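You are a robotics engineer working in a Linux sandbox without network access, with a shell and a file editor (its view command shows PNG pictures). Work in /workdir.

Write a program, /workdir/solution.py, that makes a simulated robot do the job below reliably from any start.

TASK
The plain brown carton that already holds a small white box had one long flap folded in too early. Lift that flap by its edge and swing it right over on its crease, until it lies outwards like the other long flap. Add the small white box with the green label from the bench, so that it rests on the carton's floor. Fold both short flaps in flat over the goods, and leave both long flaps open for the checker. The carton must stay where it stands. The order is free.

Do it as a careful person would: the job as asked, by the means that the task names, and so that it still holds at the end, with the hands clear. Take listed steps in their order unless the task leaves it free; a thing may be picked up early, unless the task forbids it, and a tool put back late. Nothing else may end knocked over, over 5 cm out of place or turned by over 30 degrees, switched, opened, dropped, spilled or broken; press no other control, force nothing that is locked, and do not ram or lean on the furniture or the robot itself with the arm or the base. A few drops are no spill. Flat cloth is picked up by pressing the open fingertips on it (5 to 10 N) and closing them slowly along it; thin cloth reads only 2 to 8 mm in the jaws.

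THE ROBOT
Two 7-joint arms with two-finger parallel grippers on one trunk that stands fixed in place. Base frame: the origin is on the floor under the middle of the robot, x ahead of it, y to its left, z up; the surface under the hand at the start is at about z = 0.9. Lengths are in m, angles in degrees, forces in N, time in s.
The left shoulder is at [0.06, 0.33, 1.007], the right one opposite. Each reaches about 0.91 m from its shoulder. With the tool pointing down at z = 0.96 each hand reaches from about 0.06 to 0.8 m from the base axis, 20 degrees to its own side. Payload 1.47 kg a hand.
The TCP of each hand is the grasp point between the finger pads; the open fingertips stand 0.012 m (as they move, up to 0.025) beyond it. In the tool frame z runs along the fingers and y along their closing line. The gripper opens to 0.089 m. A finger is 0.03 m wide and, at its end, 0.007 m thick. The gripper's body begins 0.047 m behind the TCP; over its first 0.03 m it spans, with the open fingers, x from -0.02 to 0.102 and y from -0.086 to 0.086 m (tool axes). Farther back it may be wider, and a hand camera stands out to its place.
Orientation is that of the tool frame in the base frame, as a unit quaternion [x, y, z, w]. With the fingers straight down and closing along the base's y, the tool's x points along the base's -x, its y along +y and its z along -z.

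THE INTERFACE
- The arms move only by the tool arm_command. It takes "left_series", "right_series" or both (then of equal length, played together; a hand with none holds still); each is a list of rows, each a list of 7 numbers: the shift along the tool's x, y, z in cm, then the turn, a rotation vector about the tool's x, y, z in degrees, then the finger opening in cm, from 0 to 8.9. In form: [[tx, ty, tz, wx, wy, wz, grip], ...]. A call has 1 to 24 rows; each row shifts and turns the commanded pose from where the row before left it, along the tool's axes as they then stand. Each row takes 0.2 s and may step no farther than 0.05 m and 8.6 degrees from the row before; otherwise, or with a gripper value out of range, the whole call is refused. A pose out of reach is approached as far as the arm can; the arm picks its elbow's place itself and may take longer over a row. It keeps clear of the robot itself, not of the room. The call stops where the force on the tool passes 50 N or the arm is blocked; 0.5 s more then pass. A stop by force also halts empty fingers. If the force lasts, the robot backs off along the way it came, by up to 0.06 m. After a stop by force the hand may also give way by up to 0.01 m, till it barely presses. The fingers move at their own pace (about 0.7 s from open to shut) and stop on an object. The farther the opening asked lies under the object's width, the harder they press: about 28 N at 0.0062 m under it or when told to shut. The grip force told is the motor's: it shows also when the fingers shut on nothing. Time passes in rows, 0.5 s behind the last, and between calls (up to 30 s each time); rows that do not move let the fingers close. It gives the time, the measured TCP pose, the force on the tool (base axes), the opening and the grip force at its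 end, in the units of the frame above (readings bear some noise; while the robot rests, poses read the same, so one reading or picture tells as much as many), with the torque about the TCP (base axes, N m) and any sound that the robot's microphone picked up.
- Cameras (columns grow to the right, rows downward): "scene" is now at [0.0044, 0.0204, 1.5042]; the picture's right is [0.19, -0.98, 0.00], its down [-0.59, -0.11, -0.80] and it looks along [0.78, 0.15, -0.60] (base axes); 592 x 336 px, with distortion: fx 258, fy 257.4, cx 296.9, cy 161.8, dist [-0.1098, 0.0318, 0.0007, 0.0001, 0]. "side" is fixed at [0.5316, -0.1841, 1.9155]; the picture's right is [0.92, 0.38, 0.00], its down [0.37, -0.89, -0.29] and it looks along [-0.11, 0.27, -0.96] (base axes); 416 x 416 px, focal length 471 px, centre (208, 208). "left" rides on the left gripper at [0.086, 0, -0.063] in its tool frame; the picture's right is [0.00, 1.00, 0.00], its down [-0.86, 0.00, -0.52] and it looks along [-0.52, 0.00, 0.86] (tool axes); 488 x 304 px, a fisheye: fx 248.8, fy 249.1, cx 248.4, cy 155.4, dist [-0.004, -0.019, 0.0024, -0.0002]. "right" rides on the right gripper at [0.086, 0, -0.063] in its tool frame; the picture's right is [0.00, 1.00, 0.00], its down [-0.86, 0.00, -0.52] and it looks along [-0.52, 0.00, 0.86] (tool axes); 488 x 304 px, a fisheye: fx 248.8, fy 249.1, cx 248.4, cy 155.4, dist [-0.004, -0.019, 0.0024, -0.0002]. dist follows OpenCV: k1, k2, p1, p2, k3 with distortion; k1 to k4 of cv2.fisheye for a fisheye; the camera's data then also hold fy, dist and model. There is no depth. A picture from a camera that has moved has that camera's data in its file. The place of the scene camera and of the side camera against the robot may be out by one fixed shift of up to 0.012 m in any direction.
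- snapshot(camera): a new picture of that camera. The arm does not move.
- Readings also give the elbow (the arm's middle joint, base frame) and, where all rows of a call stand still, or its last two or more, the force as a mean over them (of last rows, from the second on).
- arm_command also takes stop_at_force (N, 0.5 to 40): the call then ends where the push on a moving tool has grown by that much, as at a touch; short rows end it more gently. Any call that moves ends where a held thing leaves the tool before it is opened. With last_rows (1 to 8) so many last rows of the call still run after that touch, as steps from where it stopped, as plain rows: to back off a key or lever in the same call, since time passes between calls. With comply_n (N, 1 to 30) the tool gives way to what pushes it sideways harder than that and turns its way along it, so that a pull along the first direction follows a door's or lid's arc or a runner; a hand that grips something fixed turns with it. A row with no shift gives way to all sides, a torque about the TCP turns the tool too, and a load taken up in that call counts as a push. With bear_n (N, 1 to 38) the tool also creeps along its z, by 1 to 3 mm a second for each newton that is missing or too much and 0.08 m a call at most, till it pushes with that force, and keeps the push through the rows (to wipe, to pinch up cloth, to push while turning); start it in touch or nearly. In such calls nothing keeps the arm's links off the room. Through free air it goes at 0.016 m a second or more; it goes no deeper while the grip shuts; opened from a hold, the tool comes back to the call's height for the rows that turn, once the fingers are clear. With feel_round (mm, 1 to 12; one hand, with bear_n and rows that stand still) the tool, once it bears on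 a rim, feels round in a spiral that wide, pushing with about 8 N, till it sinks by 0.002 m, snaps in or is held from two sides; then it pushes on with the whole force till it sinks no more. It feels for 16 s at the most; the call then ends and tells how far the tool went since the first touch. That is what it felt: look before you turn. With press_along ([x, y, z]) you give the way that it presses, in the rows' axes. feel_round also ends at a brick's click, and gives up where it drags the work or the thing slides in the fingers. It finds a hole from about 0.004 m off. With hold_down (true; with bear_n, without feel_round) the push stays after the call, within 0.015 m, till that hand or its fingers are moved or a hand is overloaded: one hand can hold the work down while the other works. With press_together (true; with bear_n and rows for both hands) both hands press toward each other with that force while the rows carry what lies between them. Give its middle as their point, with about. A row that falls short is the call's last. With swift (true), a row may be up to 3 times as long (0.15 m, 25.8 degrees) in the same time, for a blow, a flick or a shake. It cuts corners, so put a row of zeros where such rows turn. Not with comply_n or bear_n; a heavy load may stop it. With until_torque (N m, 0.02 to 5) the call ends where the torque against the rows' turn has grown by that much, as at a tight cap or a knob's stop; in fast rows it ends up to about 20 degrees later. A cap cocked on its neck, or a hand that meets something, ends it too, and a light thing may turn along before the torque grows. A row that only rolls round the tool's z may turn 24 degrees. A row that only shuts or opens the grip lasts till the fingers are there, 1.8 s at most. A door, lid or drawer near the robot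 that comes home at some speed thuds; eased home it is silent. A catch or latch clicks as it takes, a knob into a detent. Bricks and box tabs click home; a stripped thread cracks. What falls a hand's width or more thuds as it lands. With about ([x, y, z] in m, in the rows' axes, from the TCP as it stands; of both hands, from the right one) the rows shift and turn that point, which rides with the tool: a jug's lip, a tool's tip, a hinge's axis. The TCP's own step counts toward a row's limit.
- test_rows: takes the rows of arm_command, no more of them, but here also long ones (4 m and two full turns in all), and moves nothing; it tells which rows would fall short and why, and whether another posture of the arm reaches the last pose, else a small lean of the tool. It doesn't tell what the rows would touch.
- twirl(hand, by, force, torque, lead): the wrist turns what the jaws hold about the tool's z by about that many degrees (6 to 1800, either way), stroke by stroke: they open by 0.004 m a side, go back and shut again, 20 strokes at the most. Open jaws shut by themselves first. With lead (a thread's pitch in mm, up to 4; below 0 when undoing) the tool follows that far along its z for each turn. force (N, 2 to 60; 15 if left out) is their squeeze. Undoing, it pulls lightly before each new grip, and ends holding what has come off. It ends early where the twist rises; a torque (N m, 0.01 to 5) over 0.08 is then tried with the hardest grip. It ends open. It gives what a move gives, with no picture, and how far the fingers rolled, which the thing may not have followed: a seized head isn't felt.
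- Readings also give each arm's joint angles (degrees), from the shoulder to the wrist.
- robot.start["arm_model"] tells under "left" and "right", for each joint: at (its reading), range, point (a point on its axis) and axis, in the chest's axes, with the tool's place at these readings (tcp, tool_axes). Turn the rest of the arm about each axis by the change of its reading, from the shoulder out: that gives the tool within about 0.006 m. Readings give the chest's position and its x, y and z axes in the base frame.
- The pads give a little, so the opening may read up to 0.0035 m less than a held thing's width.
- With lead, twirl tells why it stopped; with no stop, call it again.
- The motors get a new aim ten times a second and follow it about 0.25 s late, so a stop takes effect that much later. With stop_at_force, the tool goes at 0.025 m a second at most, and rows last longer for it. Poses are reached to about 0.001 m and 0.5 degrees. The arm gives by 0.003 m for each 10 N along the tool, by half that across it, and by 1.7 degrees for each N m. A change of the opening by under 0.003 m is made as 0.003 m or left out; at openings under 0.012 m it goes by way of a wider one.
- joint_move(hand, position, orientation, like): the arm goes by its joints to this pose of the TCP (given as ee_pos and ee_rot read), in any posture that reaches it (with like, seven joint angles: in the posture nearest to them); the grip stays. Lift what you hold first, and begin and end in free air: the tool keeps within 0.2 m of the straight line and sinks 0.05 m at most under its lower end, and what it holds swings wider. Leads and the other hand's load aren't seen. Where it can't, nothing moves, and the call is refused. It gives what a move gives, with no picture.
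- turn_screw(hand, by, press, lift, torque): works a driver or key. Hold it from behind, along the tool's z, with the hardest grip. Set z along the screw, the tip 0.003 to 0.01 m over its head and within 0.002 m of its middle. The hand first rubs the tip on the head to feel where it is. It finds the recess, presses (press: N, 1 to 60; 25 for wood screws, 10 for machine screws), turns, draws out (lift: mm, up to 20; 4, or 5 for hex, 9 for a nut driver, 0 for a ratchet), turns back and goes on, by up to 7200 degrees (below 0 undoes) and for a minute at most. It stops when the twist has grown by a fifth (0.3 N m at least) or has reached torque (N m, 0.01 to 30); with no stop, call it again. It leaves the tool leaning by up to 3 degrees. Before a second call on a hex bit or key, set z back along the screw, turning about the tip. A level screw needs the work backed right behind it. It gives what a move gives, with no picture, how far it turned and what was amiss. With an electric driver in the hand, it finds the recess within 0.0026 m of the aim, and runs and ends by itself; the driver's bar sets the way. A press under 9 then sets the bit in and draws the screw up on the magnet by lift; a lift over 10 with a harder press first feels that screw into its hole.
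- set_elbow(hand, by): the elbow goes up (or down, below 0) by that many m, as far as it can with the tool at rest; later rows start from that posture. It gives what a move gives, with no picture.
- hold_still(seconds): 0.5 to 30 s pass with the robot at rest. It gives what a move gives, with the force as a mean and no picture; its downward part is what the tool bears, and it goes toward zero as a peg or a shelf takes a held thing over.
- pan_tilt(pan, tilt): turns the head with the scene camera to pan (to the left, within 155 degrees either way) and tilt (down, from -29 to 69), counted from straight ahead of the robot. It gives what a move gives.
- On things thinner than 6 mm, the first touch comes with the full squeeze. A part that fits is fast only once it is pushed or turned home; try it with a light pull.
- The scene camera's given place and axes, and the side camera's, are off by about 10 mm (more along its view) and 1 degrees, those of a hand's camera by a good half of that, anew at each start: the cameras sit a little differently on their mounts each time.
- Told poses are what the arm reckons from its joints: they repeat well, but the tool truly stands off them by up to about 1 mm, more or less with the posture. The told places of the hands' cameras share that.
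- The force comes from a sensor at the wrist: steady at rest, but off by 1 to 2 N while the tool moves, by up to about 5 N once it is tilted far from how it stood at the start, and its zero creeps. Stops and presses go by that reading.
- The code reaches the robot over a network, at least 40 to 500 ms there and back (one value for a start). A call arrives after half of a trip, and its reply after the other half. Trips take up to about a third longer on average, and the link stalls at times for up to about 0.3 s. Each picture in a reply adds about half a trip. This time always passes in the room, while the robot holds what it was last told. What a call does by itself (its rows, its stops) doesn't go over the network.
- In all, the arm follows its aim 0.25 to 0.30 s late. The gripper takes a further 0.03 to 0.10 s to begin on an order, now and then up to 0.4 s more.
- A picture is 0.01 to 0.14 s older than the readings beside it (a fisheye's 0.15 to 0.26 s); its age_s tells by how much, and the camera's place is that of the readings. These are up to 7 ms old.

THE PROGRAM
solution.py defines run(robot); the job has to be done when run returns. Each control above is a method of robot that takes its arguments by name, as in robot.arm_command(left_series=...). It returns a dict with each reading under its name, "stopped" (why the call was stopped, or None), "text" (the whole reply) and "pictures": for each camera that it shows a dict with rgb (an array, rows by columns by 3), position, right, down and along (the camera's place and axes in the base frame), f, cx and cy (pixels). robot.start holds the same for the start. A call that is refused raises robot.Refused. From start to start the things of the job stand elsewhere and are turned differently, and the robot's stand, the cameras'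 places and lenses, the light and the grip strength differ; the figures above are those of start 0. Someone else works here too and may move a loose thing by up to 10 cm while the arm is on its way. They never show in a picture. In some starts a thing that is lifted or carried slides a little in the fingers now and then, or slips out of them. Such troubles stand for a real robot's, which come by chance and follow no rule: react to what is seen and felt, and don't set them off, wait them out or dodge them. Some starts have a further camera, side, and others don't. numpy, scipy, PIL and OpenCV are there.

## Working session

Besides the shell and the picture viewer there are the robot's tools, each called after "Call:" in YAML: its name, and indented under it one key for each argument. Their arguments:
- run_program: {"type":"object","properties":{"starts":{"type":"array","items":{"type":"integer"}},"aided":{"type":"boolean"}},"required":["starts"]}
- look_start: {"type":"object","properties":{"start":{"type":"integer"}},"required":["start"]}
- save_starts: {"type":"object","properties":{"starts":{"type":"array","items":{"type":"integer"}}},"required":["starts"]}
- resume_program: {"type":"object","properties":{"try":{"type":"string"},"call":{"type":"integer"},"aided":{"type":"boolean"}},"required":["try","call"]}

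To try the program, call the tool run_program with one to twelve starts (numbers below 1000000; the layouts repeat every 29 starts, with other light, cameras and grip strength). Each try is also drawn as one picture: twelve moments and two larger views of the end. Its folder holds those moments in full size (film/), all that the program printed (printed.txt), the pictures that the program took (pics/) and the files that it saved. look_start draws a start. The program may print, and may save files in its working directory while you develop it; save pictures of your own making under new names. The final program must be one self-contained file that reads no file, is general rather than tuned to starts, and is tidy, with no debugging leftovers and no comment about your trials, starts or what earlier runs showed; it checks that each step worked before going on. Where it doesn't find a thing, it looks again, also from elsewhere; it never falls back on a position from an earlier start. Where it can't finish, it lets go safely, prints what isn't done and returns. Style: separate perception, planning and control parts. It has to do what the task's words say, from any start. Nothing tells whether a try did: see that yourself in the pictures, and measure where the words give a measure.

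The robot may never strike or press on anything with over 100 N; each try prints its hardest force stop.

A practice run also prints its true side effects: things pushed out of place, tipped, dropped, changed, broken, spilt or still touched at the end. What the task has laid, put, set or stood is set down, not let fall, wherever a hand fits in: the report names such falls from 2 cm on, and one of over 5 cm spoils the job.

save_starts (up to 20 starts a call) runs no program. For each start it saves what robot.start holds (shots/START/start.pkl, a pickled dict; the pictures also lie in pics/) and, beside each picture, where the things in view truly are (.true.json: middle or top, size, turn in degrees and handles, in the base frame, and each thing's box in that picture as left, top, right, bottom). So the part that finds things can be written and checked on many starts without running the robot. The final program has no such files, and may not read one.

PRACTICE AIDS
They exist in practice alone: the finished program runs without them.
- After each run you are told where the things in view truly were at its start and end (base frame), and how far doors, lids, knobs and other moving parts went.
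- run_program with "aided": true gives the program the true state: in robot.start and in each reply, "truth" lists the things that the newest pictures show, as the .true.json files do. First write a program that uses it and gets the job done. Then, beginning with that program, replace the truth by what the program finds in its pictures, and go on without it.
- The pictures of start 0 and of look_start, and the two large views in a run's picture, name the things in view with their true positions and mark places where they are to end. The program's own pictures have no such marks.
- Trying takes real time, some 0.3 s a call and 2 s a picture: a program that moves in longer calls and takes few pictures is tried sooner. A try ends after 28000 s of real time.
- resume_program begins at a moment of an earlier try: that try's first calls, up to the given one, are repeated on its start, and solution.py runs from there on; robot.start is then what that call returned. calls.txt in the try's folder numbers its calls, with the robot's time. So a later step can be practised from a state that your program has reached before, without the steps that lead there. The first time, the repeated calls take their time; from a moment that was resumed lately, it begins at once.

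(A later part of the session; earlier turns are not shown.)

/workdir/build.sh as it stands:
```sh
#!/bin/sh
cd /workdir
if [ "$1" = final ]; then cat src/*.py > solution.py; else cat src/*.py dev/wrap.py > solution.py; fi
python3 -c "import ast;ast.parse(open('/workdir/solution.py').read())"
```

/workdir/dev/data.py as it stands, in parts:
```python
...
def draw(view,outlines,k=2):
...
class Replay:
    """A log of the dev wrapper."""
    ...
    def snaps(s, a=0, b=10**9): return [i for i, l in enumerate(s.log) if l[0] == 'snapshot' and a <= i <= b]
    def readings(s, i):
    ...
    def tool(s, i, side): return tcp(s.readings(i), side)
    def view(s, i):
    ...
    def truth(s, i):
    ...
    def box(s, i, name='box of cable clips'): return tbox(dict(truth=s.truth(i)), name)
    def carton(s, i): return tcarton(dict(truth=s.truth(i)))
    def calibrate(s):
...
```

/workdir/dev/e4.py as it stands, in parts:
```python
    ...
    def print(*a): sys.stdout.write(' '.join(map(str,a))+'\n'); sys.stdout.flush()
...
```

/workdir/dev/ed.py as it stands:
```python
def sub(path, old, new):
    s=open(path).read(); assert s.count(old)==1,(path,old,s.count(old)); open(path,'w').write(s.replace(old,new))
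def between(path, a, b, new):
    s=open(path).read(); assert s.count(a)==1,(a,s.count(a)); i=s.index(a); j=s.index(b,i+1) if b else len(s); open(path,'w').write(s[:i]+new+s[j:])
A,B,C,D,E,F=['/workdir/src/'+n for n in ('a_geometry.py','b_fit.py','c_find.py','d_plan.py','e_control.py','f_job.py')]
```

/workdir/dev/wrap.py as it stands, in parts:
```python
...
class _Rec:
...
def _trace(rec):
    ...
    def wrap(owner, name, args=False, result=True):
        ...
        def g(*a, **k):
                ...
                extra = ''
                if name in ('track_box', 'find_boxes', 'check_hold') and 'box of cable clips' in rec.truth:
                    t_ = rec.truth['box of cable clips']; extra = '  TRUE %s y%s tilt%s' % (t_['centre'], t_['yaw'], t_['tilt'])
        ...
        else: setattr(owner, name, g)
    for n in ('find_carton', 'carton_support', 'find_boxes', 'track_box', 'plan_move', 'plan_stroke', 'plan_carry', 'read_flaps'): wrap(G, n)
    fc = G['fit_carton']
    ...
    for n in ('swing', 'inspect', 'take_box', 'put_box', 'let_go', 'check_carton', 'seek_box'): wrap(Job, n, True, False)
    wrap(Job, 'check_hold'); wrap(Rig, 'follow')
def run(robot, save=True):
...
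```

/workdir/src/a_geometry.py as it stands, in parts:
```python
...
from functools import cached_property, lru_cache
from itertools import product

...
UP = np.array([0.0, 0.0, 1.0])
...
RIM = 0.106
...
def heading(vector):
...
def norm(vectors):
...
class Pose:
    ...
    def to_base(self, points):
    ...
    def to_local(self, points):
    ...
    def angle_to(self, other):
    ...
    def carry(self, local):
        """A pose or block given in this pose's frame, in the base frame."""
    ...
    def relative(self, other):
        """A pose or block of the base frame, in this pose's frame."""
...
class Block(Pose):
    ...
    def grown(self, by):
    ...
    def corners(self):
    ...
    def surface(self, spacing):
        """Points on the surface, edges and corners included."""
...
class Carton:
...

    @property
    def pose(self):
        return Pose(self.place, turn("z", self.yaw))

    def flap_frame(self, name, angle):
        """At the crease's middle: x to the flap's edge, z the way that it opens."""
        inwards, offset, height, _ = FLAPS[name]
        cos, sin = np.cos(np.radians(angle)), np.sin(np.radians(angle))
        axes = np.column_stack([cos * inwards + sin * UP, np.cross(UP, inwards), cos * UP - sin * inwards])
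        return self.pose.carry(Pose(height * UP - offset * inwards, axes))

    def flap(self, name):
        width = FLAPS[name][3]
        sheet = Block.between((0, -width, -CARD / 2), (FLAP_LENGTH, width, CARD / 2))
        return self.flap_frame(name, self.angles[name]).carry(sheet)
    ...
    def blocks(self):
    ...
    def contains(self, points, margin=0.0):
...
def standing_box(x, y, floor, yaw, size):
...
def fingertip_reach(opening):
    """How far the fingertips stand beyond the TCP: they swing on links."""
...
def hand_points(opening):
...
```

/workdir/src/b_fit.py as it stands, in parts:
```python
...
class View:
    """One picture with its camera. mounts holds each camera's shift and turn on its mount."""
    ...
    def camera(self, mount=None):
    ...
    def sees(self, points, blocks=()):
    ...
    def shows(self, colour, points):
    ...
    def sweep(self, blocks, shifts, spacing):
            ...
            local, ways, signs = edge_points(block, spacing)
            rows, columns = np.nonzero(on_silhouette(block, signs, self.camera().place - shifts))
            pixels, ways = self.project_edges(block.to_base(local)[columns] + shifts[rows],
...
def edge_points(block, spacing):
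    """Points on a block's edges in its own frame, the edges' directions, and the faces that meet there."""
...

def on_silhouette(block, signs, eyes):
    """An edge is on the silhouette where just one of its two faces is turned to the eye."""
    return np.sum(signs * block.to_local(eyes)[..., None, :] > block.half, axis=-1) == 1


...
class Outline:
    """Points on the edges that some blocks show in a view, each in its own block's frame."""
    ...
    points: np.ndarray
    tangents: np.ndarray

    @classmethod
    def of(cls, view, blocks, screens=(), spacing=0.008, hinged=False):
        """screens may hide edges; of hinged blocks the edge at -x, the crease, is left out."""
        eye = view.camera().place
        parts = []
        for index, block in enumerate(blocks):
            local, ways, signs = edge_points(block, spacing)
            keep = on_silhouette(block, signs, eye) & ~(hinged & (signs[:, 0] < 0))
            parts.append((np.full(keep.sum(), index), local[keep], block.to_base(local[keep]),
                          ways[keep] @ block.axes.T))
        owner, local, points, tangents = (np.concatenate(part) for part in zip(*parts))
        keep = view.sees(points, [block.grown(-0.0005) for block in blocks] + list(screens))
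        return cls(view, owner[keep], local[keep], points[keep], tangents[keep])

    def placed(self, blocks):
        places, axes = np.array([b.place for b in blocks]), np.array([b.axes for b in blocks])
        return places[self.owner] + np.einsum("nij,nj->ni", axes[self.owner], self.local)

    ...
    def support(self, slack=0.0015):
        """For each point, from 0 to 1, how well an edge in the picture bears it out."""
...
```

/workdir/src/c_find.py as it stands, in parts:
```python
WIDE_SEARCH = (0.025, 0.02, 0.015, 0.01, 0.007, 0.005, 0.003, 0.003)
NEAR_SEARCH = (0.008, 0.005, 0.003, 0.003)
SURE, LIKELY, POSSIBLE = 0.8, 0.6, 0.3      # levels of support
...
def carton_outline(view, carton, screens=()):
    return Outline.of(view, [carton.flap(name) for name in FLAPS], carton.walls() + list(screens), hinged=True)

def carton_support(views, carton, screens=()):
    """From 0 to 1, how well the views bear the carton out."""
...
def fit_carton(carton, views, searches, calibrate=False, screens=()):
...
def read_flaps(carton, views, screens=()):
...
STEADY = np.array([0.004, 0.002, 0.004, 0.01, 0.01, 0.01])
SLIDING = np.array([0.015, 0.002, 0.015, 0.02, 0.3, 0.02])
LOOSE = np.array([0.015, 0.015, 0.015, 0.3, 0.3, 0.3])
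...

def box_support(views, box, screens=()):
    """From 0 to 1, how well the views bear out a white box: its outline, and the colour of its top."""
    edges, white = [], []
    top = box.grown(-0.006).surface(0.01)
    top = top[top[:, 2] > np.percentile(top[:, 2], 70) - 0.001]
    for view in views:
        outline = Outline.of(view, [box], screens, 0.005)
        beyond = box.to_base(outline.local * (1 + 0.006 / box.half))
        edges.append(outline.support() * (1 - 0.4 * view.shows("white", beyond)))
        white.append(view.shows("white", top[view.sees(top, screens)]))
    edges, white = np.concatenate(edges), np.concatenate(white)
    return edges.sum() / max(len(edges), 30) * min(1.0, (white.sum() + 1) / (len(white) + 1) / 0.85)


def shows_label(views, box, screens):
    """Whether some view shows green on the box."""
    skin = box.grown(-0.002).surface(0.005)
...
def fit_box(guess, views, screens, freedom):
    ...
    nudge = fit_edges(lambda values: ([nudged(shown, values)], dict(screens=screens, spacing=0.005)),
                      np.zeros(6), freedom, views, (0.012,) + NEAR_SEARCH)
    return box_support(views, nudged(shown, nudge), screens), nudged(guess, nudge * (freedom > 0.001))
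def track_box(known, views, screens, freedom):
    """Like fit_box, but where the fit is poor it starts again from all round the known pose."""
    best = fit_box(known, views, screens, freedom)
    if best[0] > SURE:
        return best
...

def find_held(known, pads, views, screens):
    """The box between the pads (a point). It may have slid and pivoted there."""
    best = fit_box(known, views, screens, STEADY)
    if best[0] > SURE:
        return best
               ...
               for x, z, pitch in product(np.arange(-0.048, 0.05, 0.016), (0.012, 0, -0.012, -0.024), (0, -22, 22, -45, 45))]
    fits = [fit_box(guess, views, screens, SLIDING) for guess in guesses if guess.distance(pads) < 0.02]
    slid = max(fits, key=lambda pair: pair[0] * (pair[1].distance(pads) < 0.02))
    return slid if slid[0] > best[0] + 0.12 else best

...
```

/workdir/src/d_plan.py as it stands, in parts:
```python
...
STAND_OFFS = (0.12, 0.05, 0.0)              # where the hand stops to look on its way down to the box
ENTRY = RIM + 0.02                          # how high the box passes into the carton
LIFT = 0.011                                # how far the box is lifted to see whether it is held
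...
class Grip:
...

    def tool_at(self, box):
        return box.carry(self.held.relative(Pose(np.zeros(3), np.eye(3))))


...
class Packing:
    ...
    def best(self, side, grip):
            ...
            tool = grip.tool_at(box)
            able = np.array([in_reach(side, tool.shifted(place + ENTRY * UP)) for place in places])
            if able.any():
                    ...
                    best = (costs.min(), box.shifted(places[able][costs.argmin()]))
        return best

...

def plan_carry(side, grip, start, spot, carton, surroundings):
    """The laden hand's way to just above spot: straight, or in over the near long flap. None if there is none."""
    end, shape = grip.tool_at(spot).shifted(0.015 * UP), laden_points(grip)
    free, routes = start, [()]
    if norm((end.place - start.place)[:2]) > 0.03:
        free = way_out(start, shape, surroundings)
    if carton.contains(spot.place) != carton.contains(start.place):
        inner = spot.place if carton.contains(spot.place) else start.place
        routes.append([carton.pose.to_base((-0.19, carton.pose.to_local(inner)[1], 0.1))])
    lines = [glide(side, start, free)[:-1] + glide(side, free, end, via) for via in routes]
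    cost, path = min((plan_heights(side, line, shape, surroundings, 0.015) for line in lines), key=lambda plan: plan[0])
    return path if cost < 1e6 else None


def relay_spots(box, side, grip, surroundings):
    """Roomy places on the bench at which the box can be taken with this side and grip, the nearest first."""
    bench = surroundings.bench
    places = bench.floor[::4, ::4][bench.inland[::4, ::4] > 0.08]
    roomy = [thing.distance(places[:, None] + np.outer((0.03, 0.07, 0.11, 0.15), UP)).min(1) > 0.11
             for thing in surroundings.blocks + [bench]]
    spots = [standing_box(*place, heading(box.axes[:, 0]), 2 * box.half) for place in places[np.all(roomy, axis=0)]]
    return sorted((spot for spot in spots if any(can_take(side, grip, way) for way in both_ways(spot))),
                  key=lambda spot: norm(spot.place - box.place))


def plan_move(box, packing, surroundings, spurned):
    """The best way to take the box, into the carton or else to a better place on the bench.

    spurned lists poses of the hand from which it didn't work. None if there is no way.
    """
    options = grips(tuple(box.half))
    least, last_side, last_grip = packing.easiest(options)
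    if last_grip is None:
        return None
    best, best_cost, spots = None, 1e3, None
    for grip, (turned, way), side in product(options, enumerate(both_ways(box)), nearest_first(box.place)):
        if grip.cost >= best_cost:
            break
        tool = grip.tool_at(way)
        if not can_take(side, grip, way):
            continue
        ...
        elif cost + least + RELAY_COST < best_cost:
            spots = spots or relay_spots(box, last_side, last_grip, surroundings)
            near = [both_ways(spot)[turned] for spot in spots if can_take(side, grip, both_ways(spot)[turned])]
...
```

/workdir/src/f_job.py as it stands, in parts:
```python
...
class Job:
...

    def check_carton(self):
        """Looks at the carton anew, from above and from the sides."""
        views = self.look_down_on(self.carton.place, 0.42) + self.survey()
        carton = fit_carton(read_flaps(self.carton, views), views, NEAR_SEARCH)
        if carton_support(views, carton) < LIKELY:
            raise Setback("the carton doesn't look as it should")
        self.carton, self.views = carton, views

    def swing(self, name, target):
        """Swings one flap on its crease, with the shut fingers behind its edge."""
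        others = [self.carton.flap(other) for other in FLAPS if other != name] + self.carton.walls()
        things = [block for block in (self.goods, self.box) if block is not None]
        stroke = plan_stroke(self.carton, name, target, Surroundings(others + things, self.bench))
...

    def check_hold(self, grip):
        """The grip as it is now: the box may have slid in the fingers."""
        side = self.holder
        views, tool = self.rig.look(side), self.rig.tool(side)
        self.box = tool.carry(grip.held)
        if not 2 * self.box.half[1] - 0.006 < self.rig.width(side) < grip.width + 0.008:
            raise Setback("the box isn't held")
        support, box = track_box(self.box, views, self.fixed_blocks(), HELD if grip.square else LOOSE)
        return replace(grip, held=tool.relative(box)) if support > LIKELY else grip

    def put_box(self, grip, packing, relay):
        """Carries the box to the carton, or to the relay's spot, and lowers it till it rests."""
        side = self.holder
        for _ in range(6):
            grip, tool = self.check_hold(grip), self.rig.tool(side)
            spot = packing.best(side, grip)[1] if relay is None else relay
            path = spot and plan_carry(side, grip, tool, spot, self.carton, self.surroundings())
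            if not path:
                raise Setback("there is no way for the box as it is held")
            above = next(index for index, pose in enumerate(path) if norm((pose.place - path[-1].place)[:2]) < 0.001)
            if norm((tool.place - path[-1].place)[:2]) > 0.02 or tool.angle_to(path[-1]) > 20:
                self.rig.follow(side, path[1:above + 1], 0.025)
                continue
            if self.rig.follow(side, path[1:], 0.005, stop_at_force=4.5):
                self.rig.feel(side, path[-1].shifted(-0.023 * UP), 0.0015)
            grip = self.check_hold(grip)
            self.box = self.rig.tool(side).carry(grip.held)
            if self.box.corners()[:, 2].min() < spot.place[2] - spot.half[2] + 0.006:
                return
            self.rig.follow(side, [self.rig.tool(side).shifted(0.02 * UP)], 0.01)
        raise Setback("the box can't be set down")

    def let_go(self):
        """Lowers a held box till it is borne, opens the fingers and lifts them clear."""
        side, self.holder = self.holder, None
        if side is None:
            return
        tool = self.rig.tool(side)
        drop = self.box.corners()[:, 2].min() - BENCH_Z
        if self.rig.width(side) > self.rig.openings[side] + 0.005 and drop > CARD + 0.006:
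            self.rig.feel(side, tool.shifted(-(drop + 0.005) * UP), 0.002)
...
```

```bash
cd /workdir && cat > dev/t26.py <<'EOF'
from data import *
ims=[]
for run,i in (('009_start2',64),('009_start22',79),('009_start10',103)):
    R=Replay(run); R.calibrate(); v=R.view(i); b=R.box(i); tool=R.tool(i,v.name)
    scr=R.carton(i).blocks()
    if i==103: b=nudged(b,np.array([0,0,0,0,np.radians(47),0]))
    s,f=fit_box(b,[v],scr,STEADY); s2,f2=fit_box(b,[v],scr,SLIDING)
    print(s,s2,tool.axes.T@(f.place-b.place),tool.axes.T@(f2.place-b.place),f2.angle_to(b))
    ims.append(np.vstack([draw(v,[Outline.of(v,[x.grown(-ROUNDING)],scr,0.003)],1.3) for x in (f,f2)]))
cv2.imwrite('v/a.png',np.hstack(ims))
EOF
timeout 560 python3 -u dev/t26.py
```

```text
0.6592706962297971 0.9942371721791737 [-0.003  0.    -0.003] [-0.001  0.001 -0.002] 5.599858619437428
0.8828354277525807 0.8905017937944945 [-0.001  0.001 -0.   ] [-0.002  0.001  0.001] 0.7616420804816303
0.126553544139406 0.16459889342126716 [-0.    -0.001  0.001] [ 0.002  0.001 -0.004] 18.02605009292997
```

View /workdir/v/a.png

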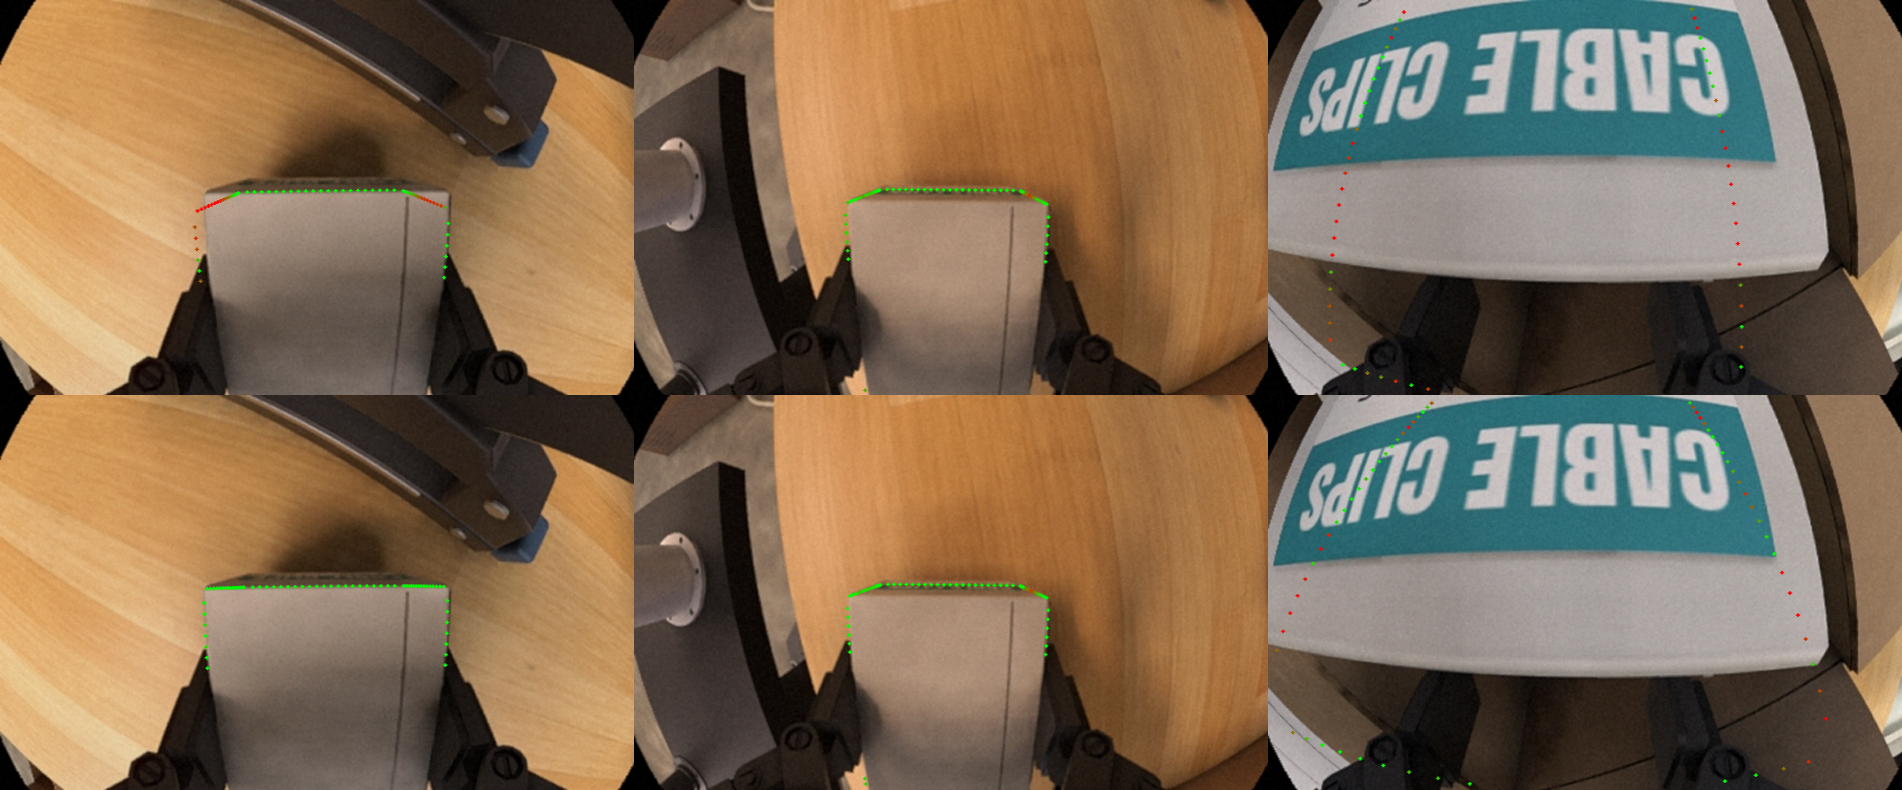

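```bash
cd /workdir && cat > dev/t27.py <<'EOF'
from data import *
import os
cache='/workdir/v/boxviews.pkl'
if not os.path.exists(cache):
    S=[]
    for d in sorted(glob.glob('/workdir/runs/00[89]_*')):
        run=d.split('/')[-1]; R=Replay(run); R.calibrate(); n=0
        for i in R.snaps(46):
            v=R.view(i); b=R.box(i); t=R.truth(i)['box of cable clips']
            if v.name=='scene' or norm(v.camera().place-b.place)>0.36 or t['tilt']>2 or n>16 or R.carton(i).angles['left']<100: continue
            rep=R.readings(i); held=0.06<rep[v.name+'_width']<0.07 and rep[v.name+'_grip_force']>10; n+=1
            S.append((run,i,v.name,v.picture,dict(R.mounts),v.robot_blocks,b,R.carton(i).blocks()+[R.box(i,'box of wood screws')],held,R.tool(i,v.name)))
    pickle.dump(S,open(cache,'wb'))
S=pickle.load(open(cache,'rb')); rng=np.random.default_rng(1); E={}
for run,i,name,pic,mounts,rb,b,scr,held,tool in S:
    v=View(name,pic,mounts,rb); d=norm(v.camera().place-b.place)
    kind=('held in' if scr[4].distance(b.place)<0.1 and b.place[2]<0.97 and held and norm((b.place-scr[-1].place)[:2])<0.14 else 'held') if held else 'far' if d>0.17 else 'near'
    for k in range(2):
        if held: s,f=find_held(nudged(b,rng.normal(size=6)*(0.002,0.0005,0.002,0,0.01,0)),tool.place,[v],scr)
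        else: s,f=track_box(nudged(b,rng.normal(size=6)*(0.002,0.002,0,0,0,0.02)),[v],scr,STANDING)
        e=norm(f.place-b.place)*1000; a=f.angle_to(b); E.setdefault(kind,[]).append((s,e,a))
        if e>4.5 or a>4 or s<0.7: print(run,i,kind,'%.2f %.1f %.1f'%(s,e,a))
for k,v in E.items(): v=np.array(v); print(k,len(v),'support',np.percentile(v[:,0],(0,10,50)),'err',np.percentile(v[:,1],(50,90,100)),'ang',np.percentile(v[:,2],(50,90,100)))
EOF
timeout 560 python3 -u dev/t27.py | tail -22
python3 - <<'EOF'
exec(open('/workdir/dev/ed.py').read())
sub(B,'''def on_silhouette(block, signs, eyes):
    """An edge is on the silhouette where just one of its two faces is turned to the eye."""
    return np.sum(signs * block.to_local(eyes)[..., None, :] > block.half, axis=-1) == 1
''','''def faces_shown(block, signs, eyes):
    """How many of each edge's two faces are turned to the eye. With one, it is on the silhouette."""
    return np.sum(signs * block.to_local(eyes)[..., None, :] > block.half, axis=-1)
''')
sub(B,'np.nonzero(on_silhouette(block, signs, self.camera().place - shifts))','np.nonzero(faces_shown(block, signs, self.camera().place - shifts) == 1)')
between(B,'''    tangents: np.ndarray

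    @classmethod''','    def placed(','''    tangents: np.ndarray
    outer: np.ndarray                       # whether it is on the silhouette

    @classmethod
    def of(cls, view, blocks, screens=(), spacing=0.008, flaps=False):
        """screens may hide edges. Of flaps only the silhouette counts, and not the crease at -x."""
        eye = view.camera().place
        parts = []
        for index, block in enumerate(blocks):
            local, ways, signs = edge_points(block, spacing)
            faces = faces_shown(block, signs, eye)
            keep = (faces == 1) & (signs[:, 0] >= 0) if flaps else faces > 0
            parts.append((np.full(keep.sum(), index), local[keep], block.to_base(local[keep]),
                          ways[keep] @ block.axes.T, faces[keep] == 1))
        fields = [np.concatenate(part) for part in zip(*parts)]
        keep = view.sees(fields[2], [block.grown(-0.0005) for block in blocks] + list(screens))
        return cls(view, *(field[keep] for field in fields))

''')
s=open(C).read().replace('hinged=True','flaps=True'); open(C,'w').write(s)
between(C,'def box_support(','def shows_label','''def box_support(views, box, screens=()):
    """From 0 to 1, how well the views bear out a white box: its edges, and the colour of its top."""
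    edges, weights, white = [], [], []
    top = box.grown(-0.006).surface(0.01)
    top = top[top[:, 2] > np.percentile(top[:, 2], 70) - 0.001]
    for view in views:
        outline = Outline.of(view, [box], screens, 0.005)
        beyond = box.to_base(outline.local * (1 + 0.006 / box.half))
        edges.append(outline.support() * (1 - 0.4 * outline.outer * view.shows("white", beyond)))
        weights.append(np.where(outline.outer, 1.0, 0.4))
        white.append(view.shows("white", top[view.sees(top, screens)]))
    edges, weights, white = np.concatenate(edges), np.concatenate(weights), np.concatenate(white)
    return edges @ weights / max(weights.sum(), 30) * min(1.0, (white.sum() + 1) / (len(white) + 1) / 0.85)


''')
sub(C,'''np.zeros(6), freedom, views, (0.012,) + NEAR_SEARCH)''','''np.zeros(6), freedom, views, np.minimum((0.012,) + NEAR_SEARCH, freedom[0]))''')
EOF
echo AFTER; timeout 560 python3 -u dev/t27.py | tail -22
```

```text
008_start22 82 held 0.69 12.4 74.8
008_start22 82 held 0.56 2.0 0.5
008_start22 105 held 0.66 12.8 74.1
008_start22 105 held 0.67 12.9 74.0
009_start1 67 held 0.77 4.8 0.1
009_start10 89 near 0.82 9.8 1.0
009_start2 64 held 0.99 2.8 5.6
009_start22 104 near 0.83 5.1 0.6
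009_start22 104 near 0.83 5.1 0.6
009_start3 71 held in 0.93 3.9 5.5
009_start3 71 held in 1.00 4.4 6.4
far 178 support [0.725 0.806 0.902] err [0.922 1.806 4.153] ang [0.282 0.695 1.249]
near 74 support [0.819 0.874 0.923] err [0.965 1.969 9.841] ang [0.412 0.798 1.084]
held 42 support [0.555 0.776 0.925] err [ 2.229  3.301 12.893] ang [ 0.431  1.154 74.761]
held in 20 support [0.818 0.859 0.943] err [2.167 3.433 4.449] ang [0.347 1.609 6.414]
AFTER
008_start22 82 held 0.60 1.9 0.1
008_start22 82 held 0.73 4.0 7.5
008_start22 105 held 0.58 16.1 32.6
008_start22 105 held 0.64 12.7 73.3
008_start9 71 held 0.86 3.2 8.6
009_start1 67 held 0.79 4.8 0.4
far 178 support [0.709 0.809 0.893] err [0.841 1.614 2.447] ang [0.249 0.785 1.712]
near 74 support [0.84  0.875 0.934] err [0.903 1.779 2.632] ang [0.406 0.714 1.1  ]
held 42 support [0.584 0.796 0.924] err [ 2.124  3.566 16.066] ang [ 0.428  1.351 73.302]
held in 20 support [0.826 0.849 0.932] err [2.17  3.342 4.154] ang [0.255 0.537 1.177]
```

```bash
cd /workdir && python3 - <<'EOF'
exec(open('/workdir/dev/ed.py').read())
sub(C,'    return slid if slid[0] > best[0] + 0.12 else best','    return slid if 1 - slid[0] < (1 - best[0]) / 2 else best')
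sub(D,'ENTRY = RIM + 0.02                          # how high the box passes into the carton','ROOM = 0.03                                 # kept round the carried box, in case it slides\nLEG = 0.11                                  # how far it is carried between two looks at it')
sub(D,'in_reach(side, tool.shifted(place + ENTRY * UP))','in_reach(side, tool.shifted(place + (RIM + ROOM) * UP))')
sub(D,'''    def tool_at(self, box):
        return box.carry(self.held.relative(Pose(np.zeros(3), np.eye(3))))
''','''    @property
    def pads(self):
        return np.array([0, 0, fingertip_reach(self.width) - 0.01])

    @property
    def firm(self):
        return self.held.distance(self.pads) < -0.003

    def tool_at(self, box):
        return box.carry(self.held.relative(Pose(np.zeros(3), np.eye(3))))

    def differs_from(self, other):
        return norm(self.held.place - other.held.place) > 0.003 or self.held.angle_to(other.held) > 3
''')
between(D,'def plan_carry(','def plan_move(','''def plan_carry(side, grip, start, spot, carton, surroundings):
    """The laden hand's way to above spot: straight, or over the near long flap. None if there is none."""
    end = grip.tool_at(spot).shifted((RIM * carton.contains(spot.place) + ROOM) * UP)
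    shape, free, routes = laden_points(grip), start, [()]
    if norm((end.place - start.place)[:2]) > 0.03:
        free = way_out(start, shape, surroundings)
    if carton.contains(spot.place) != carton.contains(start.place):
        inner = spot.place if carton.contains(spot.place) else start.place
        routes.append([carton.pose.to_base((-0.2, carton.pose.to_local(inner)[1], 0.1))])
    lines = [glide(side, start, free)[:-1] + glide(side, free, end, via) for via in routes]
    cost, path = min((plan_heights(side, line, shape, surroundings, ROOM) for line in lines), key=lambda plan: plan[0])
    return path if cost < 1e6 else None


def legs_of(path):
    """The path cut into about equal parts."""
    gone = np.cumsum([norm(after.place - before.place) + 0.002 * before.angle_to(after)
                      for before, after in zip(path, path[1:])]) + 1e-6
    numbers = np.ceil(gone / gone[-1] * np.ceil(gone[-1] / LEG))
    return [[pose for pose, its in zip(path[1:], numbers) if its == number] for number in np.unique(numbers)]


def bench_spots(box, surroundings):
    """The box as it would stand at roomy places on the bench, the nearest first."""
    bench = surroundings.bench
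    places = bench.floor[::4, ::4][bench.inland[::4, ::4] > 0.08]
    roomy = [thing.distance(places[:, None] + np.outer((0.03, 0.07, 0.11, 0.15), UP)).min(1) > 0.11
             for thing in surroundings.blocks + [bench]]
    spots = [standing_box(*place, heading(box.axes[:, 0]), 2 * box.half) for place in places[np.all(roomy, axis=0)]]
    return sorted(spots, key=lambda spot: norm(spot.place - box.place))


def first_reached(side, grip, start, spots, carton, surroundings):
    """One of the first spots at which the box can be set down with this grip, and the way there; else None."""
    hand = hand_points(release_opening(grip.width))
    fitting = (spot for spot in spots if can_take(side, grip, spot)
               and surroundings.gap(grip.tool_at(spot).to_base(hand)) > LEAST_GAP)
    for spot in islice(fitting, 0, 9, 4):
        path = plan_carry(side, grip, start, spot, carton, surroundings)
        if path:
            return spot, path
    return None


''')
between(D,'''            spots = spots or relay_spots(''','    return best','''            spots = spots or [spot for spot in bench_spots(box, surroundings)
                              if any(can_take(last_side, last_grip, way) for way in both_ways(spot))]
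            relay = first_reached(side, grip, lifted, (both_ways(spot)[turned] for spot in spots),
                                  packing.carton, surroundings)
            if relay:
                best, best_cost = Move(side, grip, way, relay[0]), cost + least + RELAY_COST
''')
sub(A,'from itertools import product','from itertools import islice, product')
between(F,'    def check_hold(','    def let_go(','''    def check_hold(self, grip):
        """The grip as it is now: the box may have slid in the fingers."""
        side = self.holder
        views, tool = self.rig.look(side), self.rig.tool(side)
        self.box = tool.carry(grip.held)
        if not 2 * self.box.half[1] - 0.006 < self.rig.width(side) < grip.width + 0.008:
            raise Setback("the box slipped out of the fingers")
        support, box = find_held(self.box, tool.to_base(grip.pads), views, self.fixed_blocks(),
                                 STEADY if grip.square else TWISTING)
        if support > LIKELY:
            self.box = box
        return replace(grip, held=tool.relative(self.box))

    def plan_way(self, grip, packing, relay):
        """Where the held box goes, and the way there. One that sits badly goes back on the bench."""
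        side, surroundings = self.holder, self.surroundings()
        tool = self.rig.tool(side)
        choices = [[relay]] if relay else []
        if not relay and (grip.firm or self.carton.contains(self.box.place)):
            choices.append(filter(None, [packing.best(side, grip)[1]]))
        for spots in choices + [bench_spots(self.box, surroundings)]:
            way = first_reached(side, grip, tool, spots, self.carton, surroundings)
            if way:
                return way
        raise Setback("there is no way for the box as it is held")

    def put_box(self, grip, packing, relay):
        """Carries the box, looking after each leg how it sits, and lowers it till it rests."""
        side, planned, lowered = self.holder, None, False
        for _ in range(30):
            grip = self.check_hold(grip)
            if lowered and self.rests_on(spot):
                return
            if lowered:
                self.rig.follow(side, [self.rig.tool(side).shifted(ROOM * UP)], 0.01)
            if lowered or planned is None or grip.differs_from(planned):
                spot, path = self.plan_way(grip, packing, relay)
                planned, legs, lowered = grip, legs_of(path), False
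                relay = None if self.carton.contains(spot.place) else spot
            if legs:
                planned = planned if self.rig.follow(side, legs.pop(0), 0.025) else None
            else:
                lowered = True
                if self.rig.feel(side, grip.tool_at(spot).shifted(0.012 * UP)):
                    self.rig.feel(side, grip.tool_at(spot).shifted(-0.008 * UP), 0.0015)
        raise Setback("the box can't be set down")

    def rests_on(self, spot):
        return self.box.corners()[:, 2].min() < spot.corners()[:, 2].min() + 0.006 and self.box.angle_to(spot) < 20

''')
sub(C,'def find_held(known, pads, views, screens):','def find_held(known, pads, views, screens, freedom):')
sub(C,'''    best = fit_box(known, views, screens, STEADY)
''','''    best = fit_box(known, views, screens, freedom)
''')
sub(C,'fit_box(guess, views, screens, SLIDING)','fit_box(guess, views, screens, np.maximum(freedom, SLIDING))')
sub(C,'SLIDING = ','TWISTING = np.array([0.006, 0.006, 0.006, 0.1, 0.05, 0.02])\nSLIDING = ')
between(F,'    def check_carton(','    def swing(','''    def check_carton(self):
        """Looks at the carton anew, from above and from the sides."""
        views = self.look_down_on(self.carton.place, 0.42) + self.survey()
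        carton = fit_carton(read_flaps(self.carton, views), views, NEAR_SEARCH)
        if carton_support(views, carton) < SURE:
            shifted = fit_carton(read_flaps(fit_carton(self.carton, views, WIDE_SEARCH), views), views, NEAR_SEARCH)
            carton = max(carton, shifted, key=lambda fitted: carton_support(views, fitted))
        if carton_support(views, carton) < LIKELY:
            raise Setback("the carton doesn't look as it should")
        self.carton, self.views = carton, views

''')
s=open('/workdir/dev/wrap.py').read()
s=s.replace("'find_boxes', 'track_box', 'plan_move', 'plan_stroke', 'plan_carry', 'read_flaps')","'find_boxes', 'track_box', 'find_held', 'plan_move', 'plan_stroke', 'read_flaps')").replace("('track_box', 'find_boxes', 'check_hold')","('track_box', 'find_boxes', 'find_held')").replace("wrap(Job, 'check_hold');","wrap(Job, 'plan_way');")
open('/workdir/dev/wrap.py','w').write(s)
EOF
./build.sh; sed -n '/^def plan_move/,$p' src/d_plan.py
```

```text
def plan_move(box, packing, surroundings, spurned):
    """The best way to take the box, into the carton or else to a better place on the bench.

    spurned lists poses of the hand from which it didn't work. None if there is no way.
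    """
    options = grips(tuple(box.half))
    least, last_side, last_grip = packing.easiest(options)
    if last_grip is None:
        return None
    best, best_cost, spots = None, 1e3, None
    for grip, (turned, way), side in product(options, enumerate(both_ways(box)), nearest_first(box.place)):
        if grip.cost >= best_cost:
            break
        tool = grip.tool_at(way)
        if not can_take(side, grip, way):
            continue
        hand = np.array([tool.backed(by).to_base(hand_points(grip.opening)) for by in (0, 0.02, 0.04, 0.07, 0.11)])
        cost = grip.cost + tightness(surroundings.gap(hand).min(), 0.015) + abs(twist(side, tool) - 180) / 180
        cost += 8 * sum(norm(tool.place - bad.place) < 0.012 and tool.angle_to(bad) < 20 for bad in spurned)
        if cost >= best_cost:
            continue
        lifted = tool.shifted(LIFT * UP)
        if (cost + packing.cost(side, grip) < min(best_cost, cost + least + RELAY_COST)
                and plan_carry(side, grip, lifted, packing.best(side, grip)[1], packing.carton, surroundings)):
            best, best_cost = Move(side, grip, way), cost + packing.cost(side, grip)
        elif cost + least + RELAY_COST < best_cost:
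            spots = spots or [spot for spot in bench_spots(box, surroundings)
                              if any(can_take(last_side, last_grip, way) for way in both_ways(spot))]
            relay = first_reached(side, grip, lifted, (both_ways(spot)[turned] for spot in spots),
                                  packing.carton, surroundings)
            if relay:
                best, best_cost = Move(side, grip, way, relay[0]), cost + least + RELAY_COST
    return best
```

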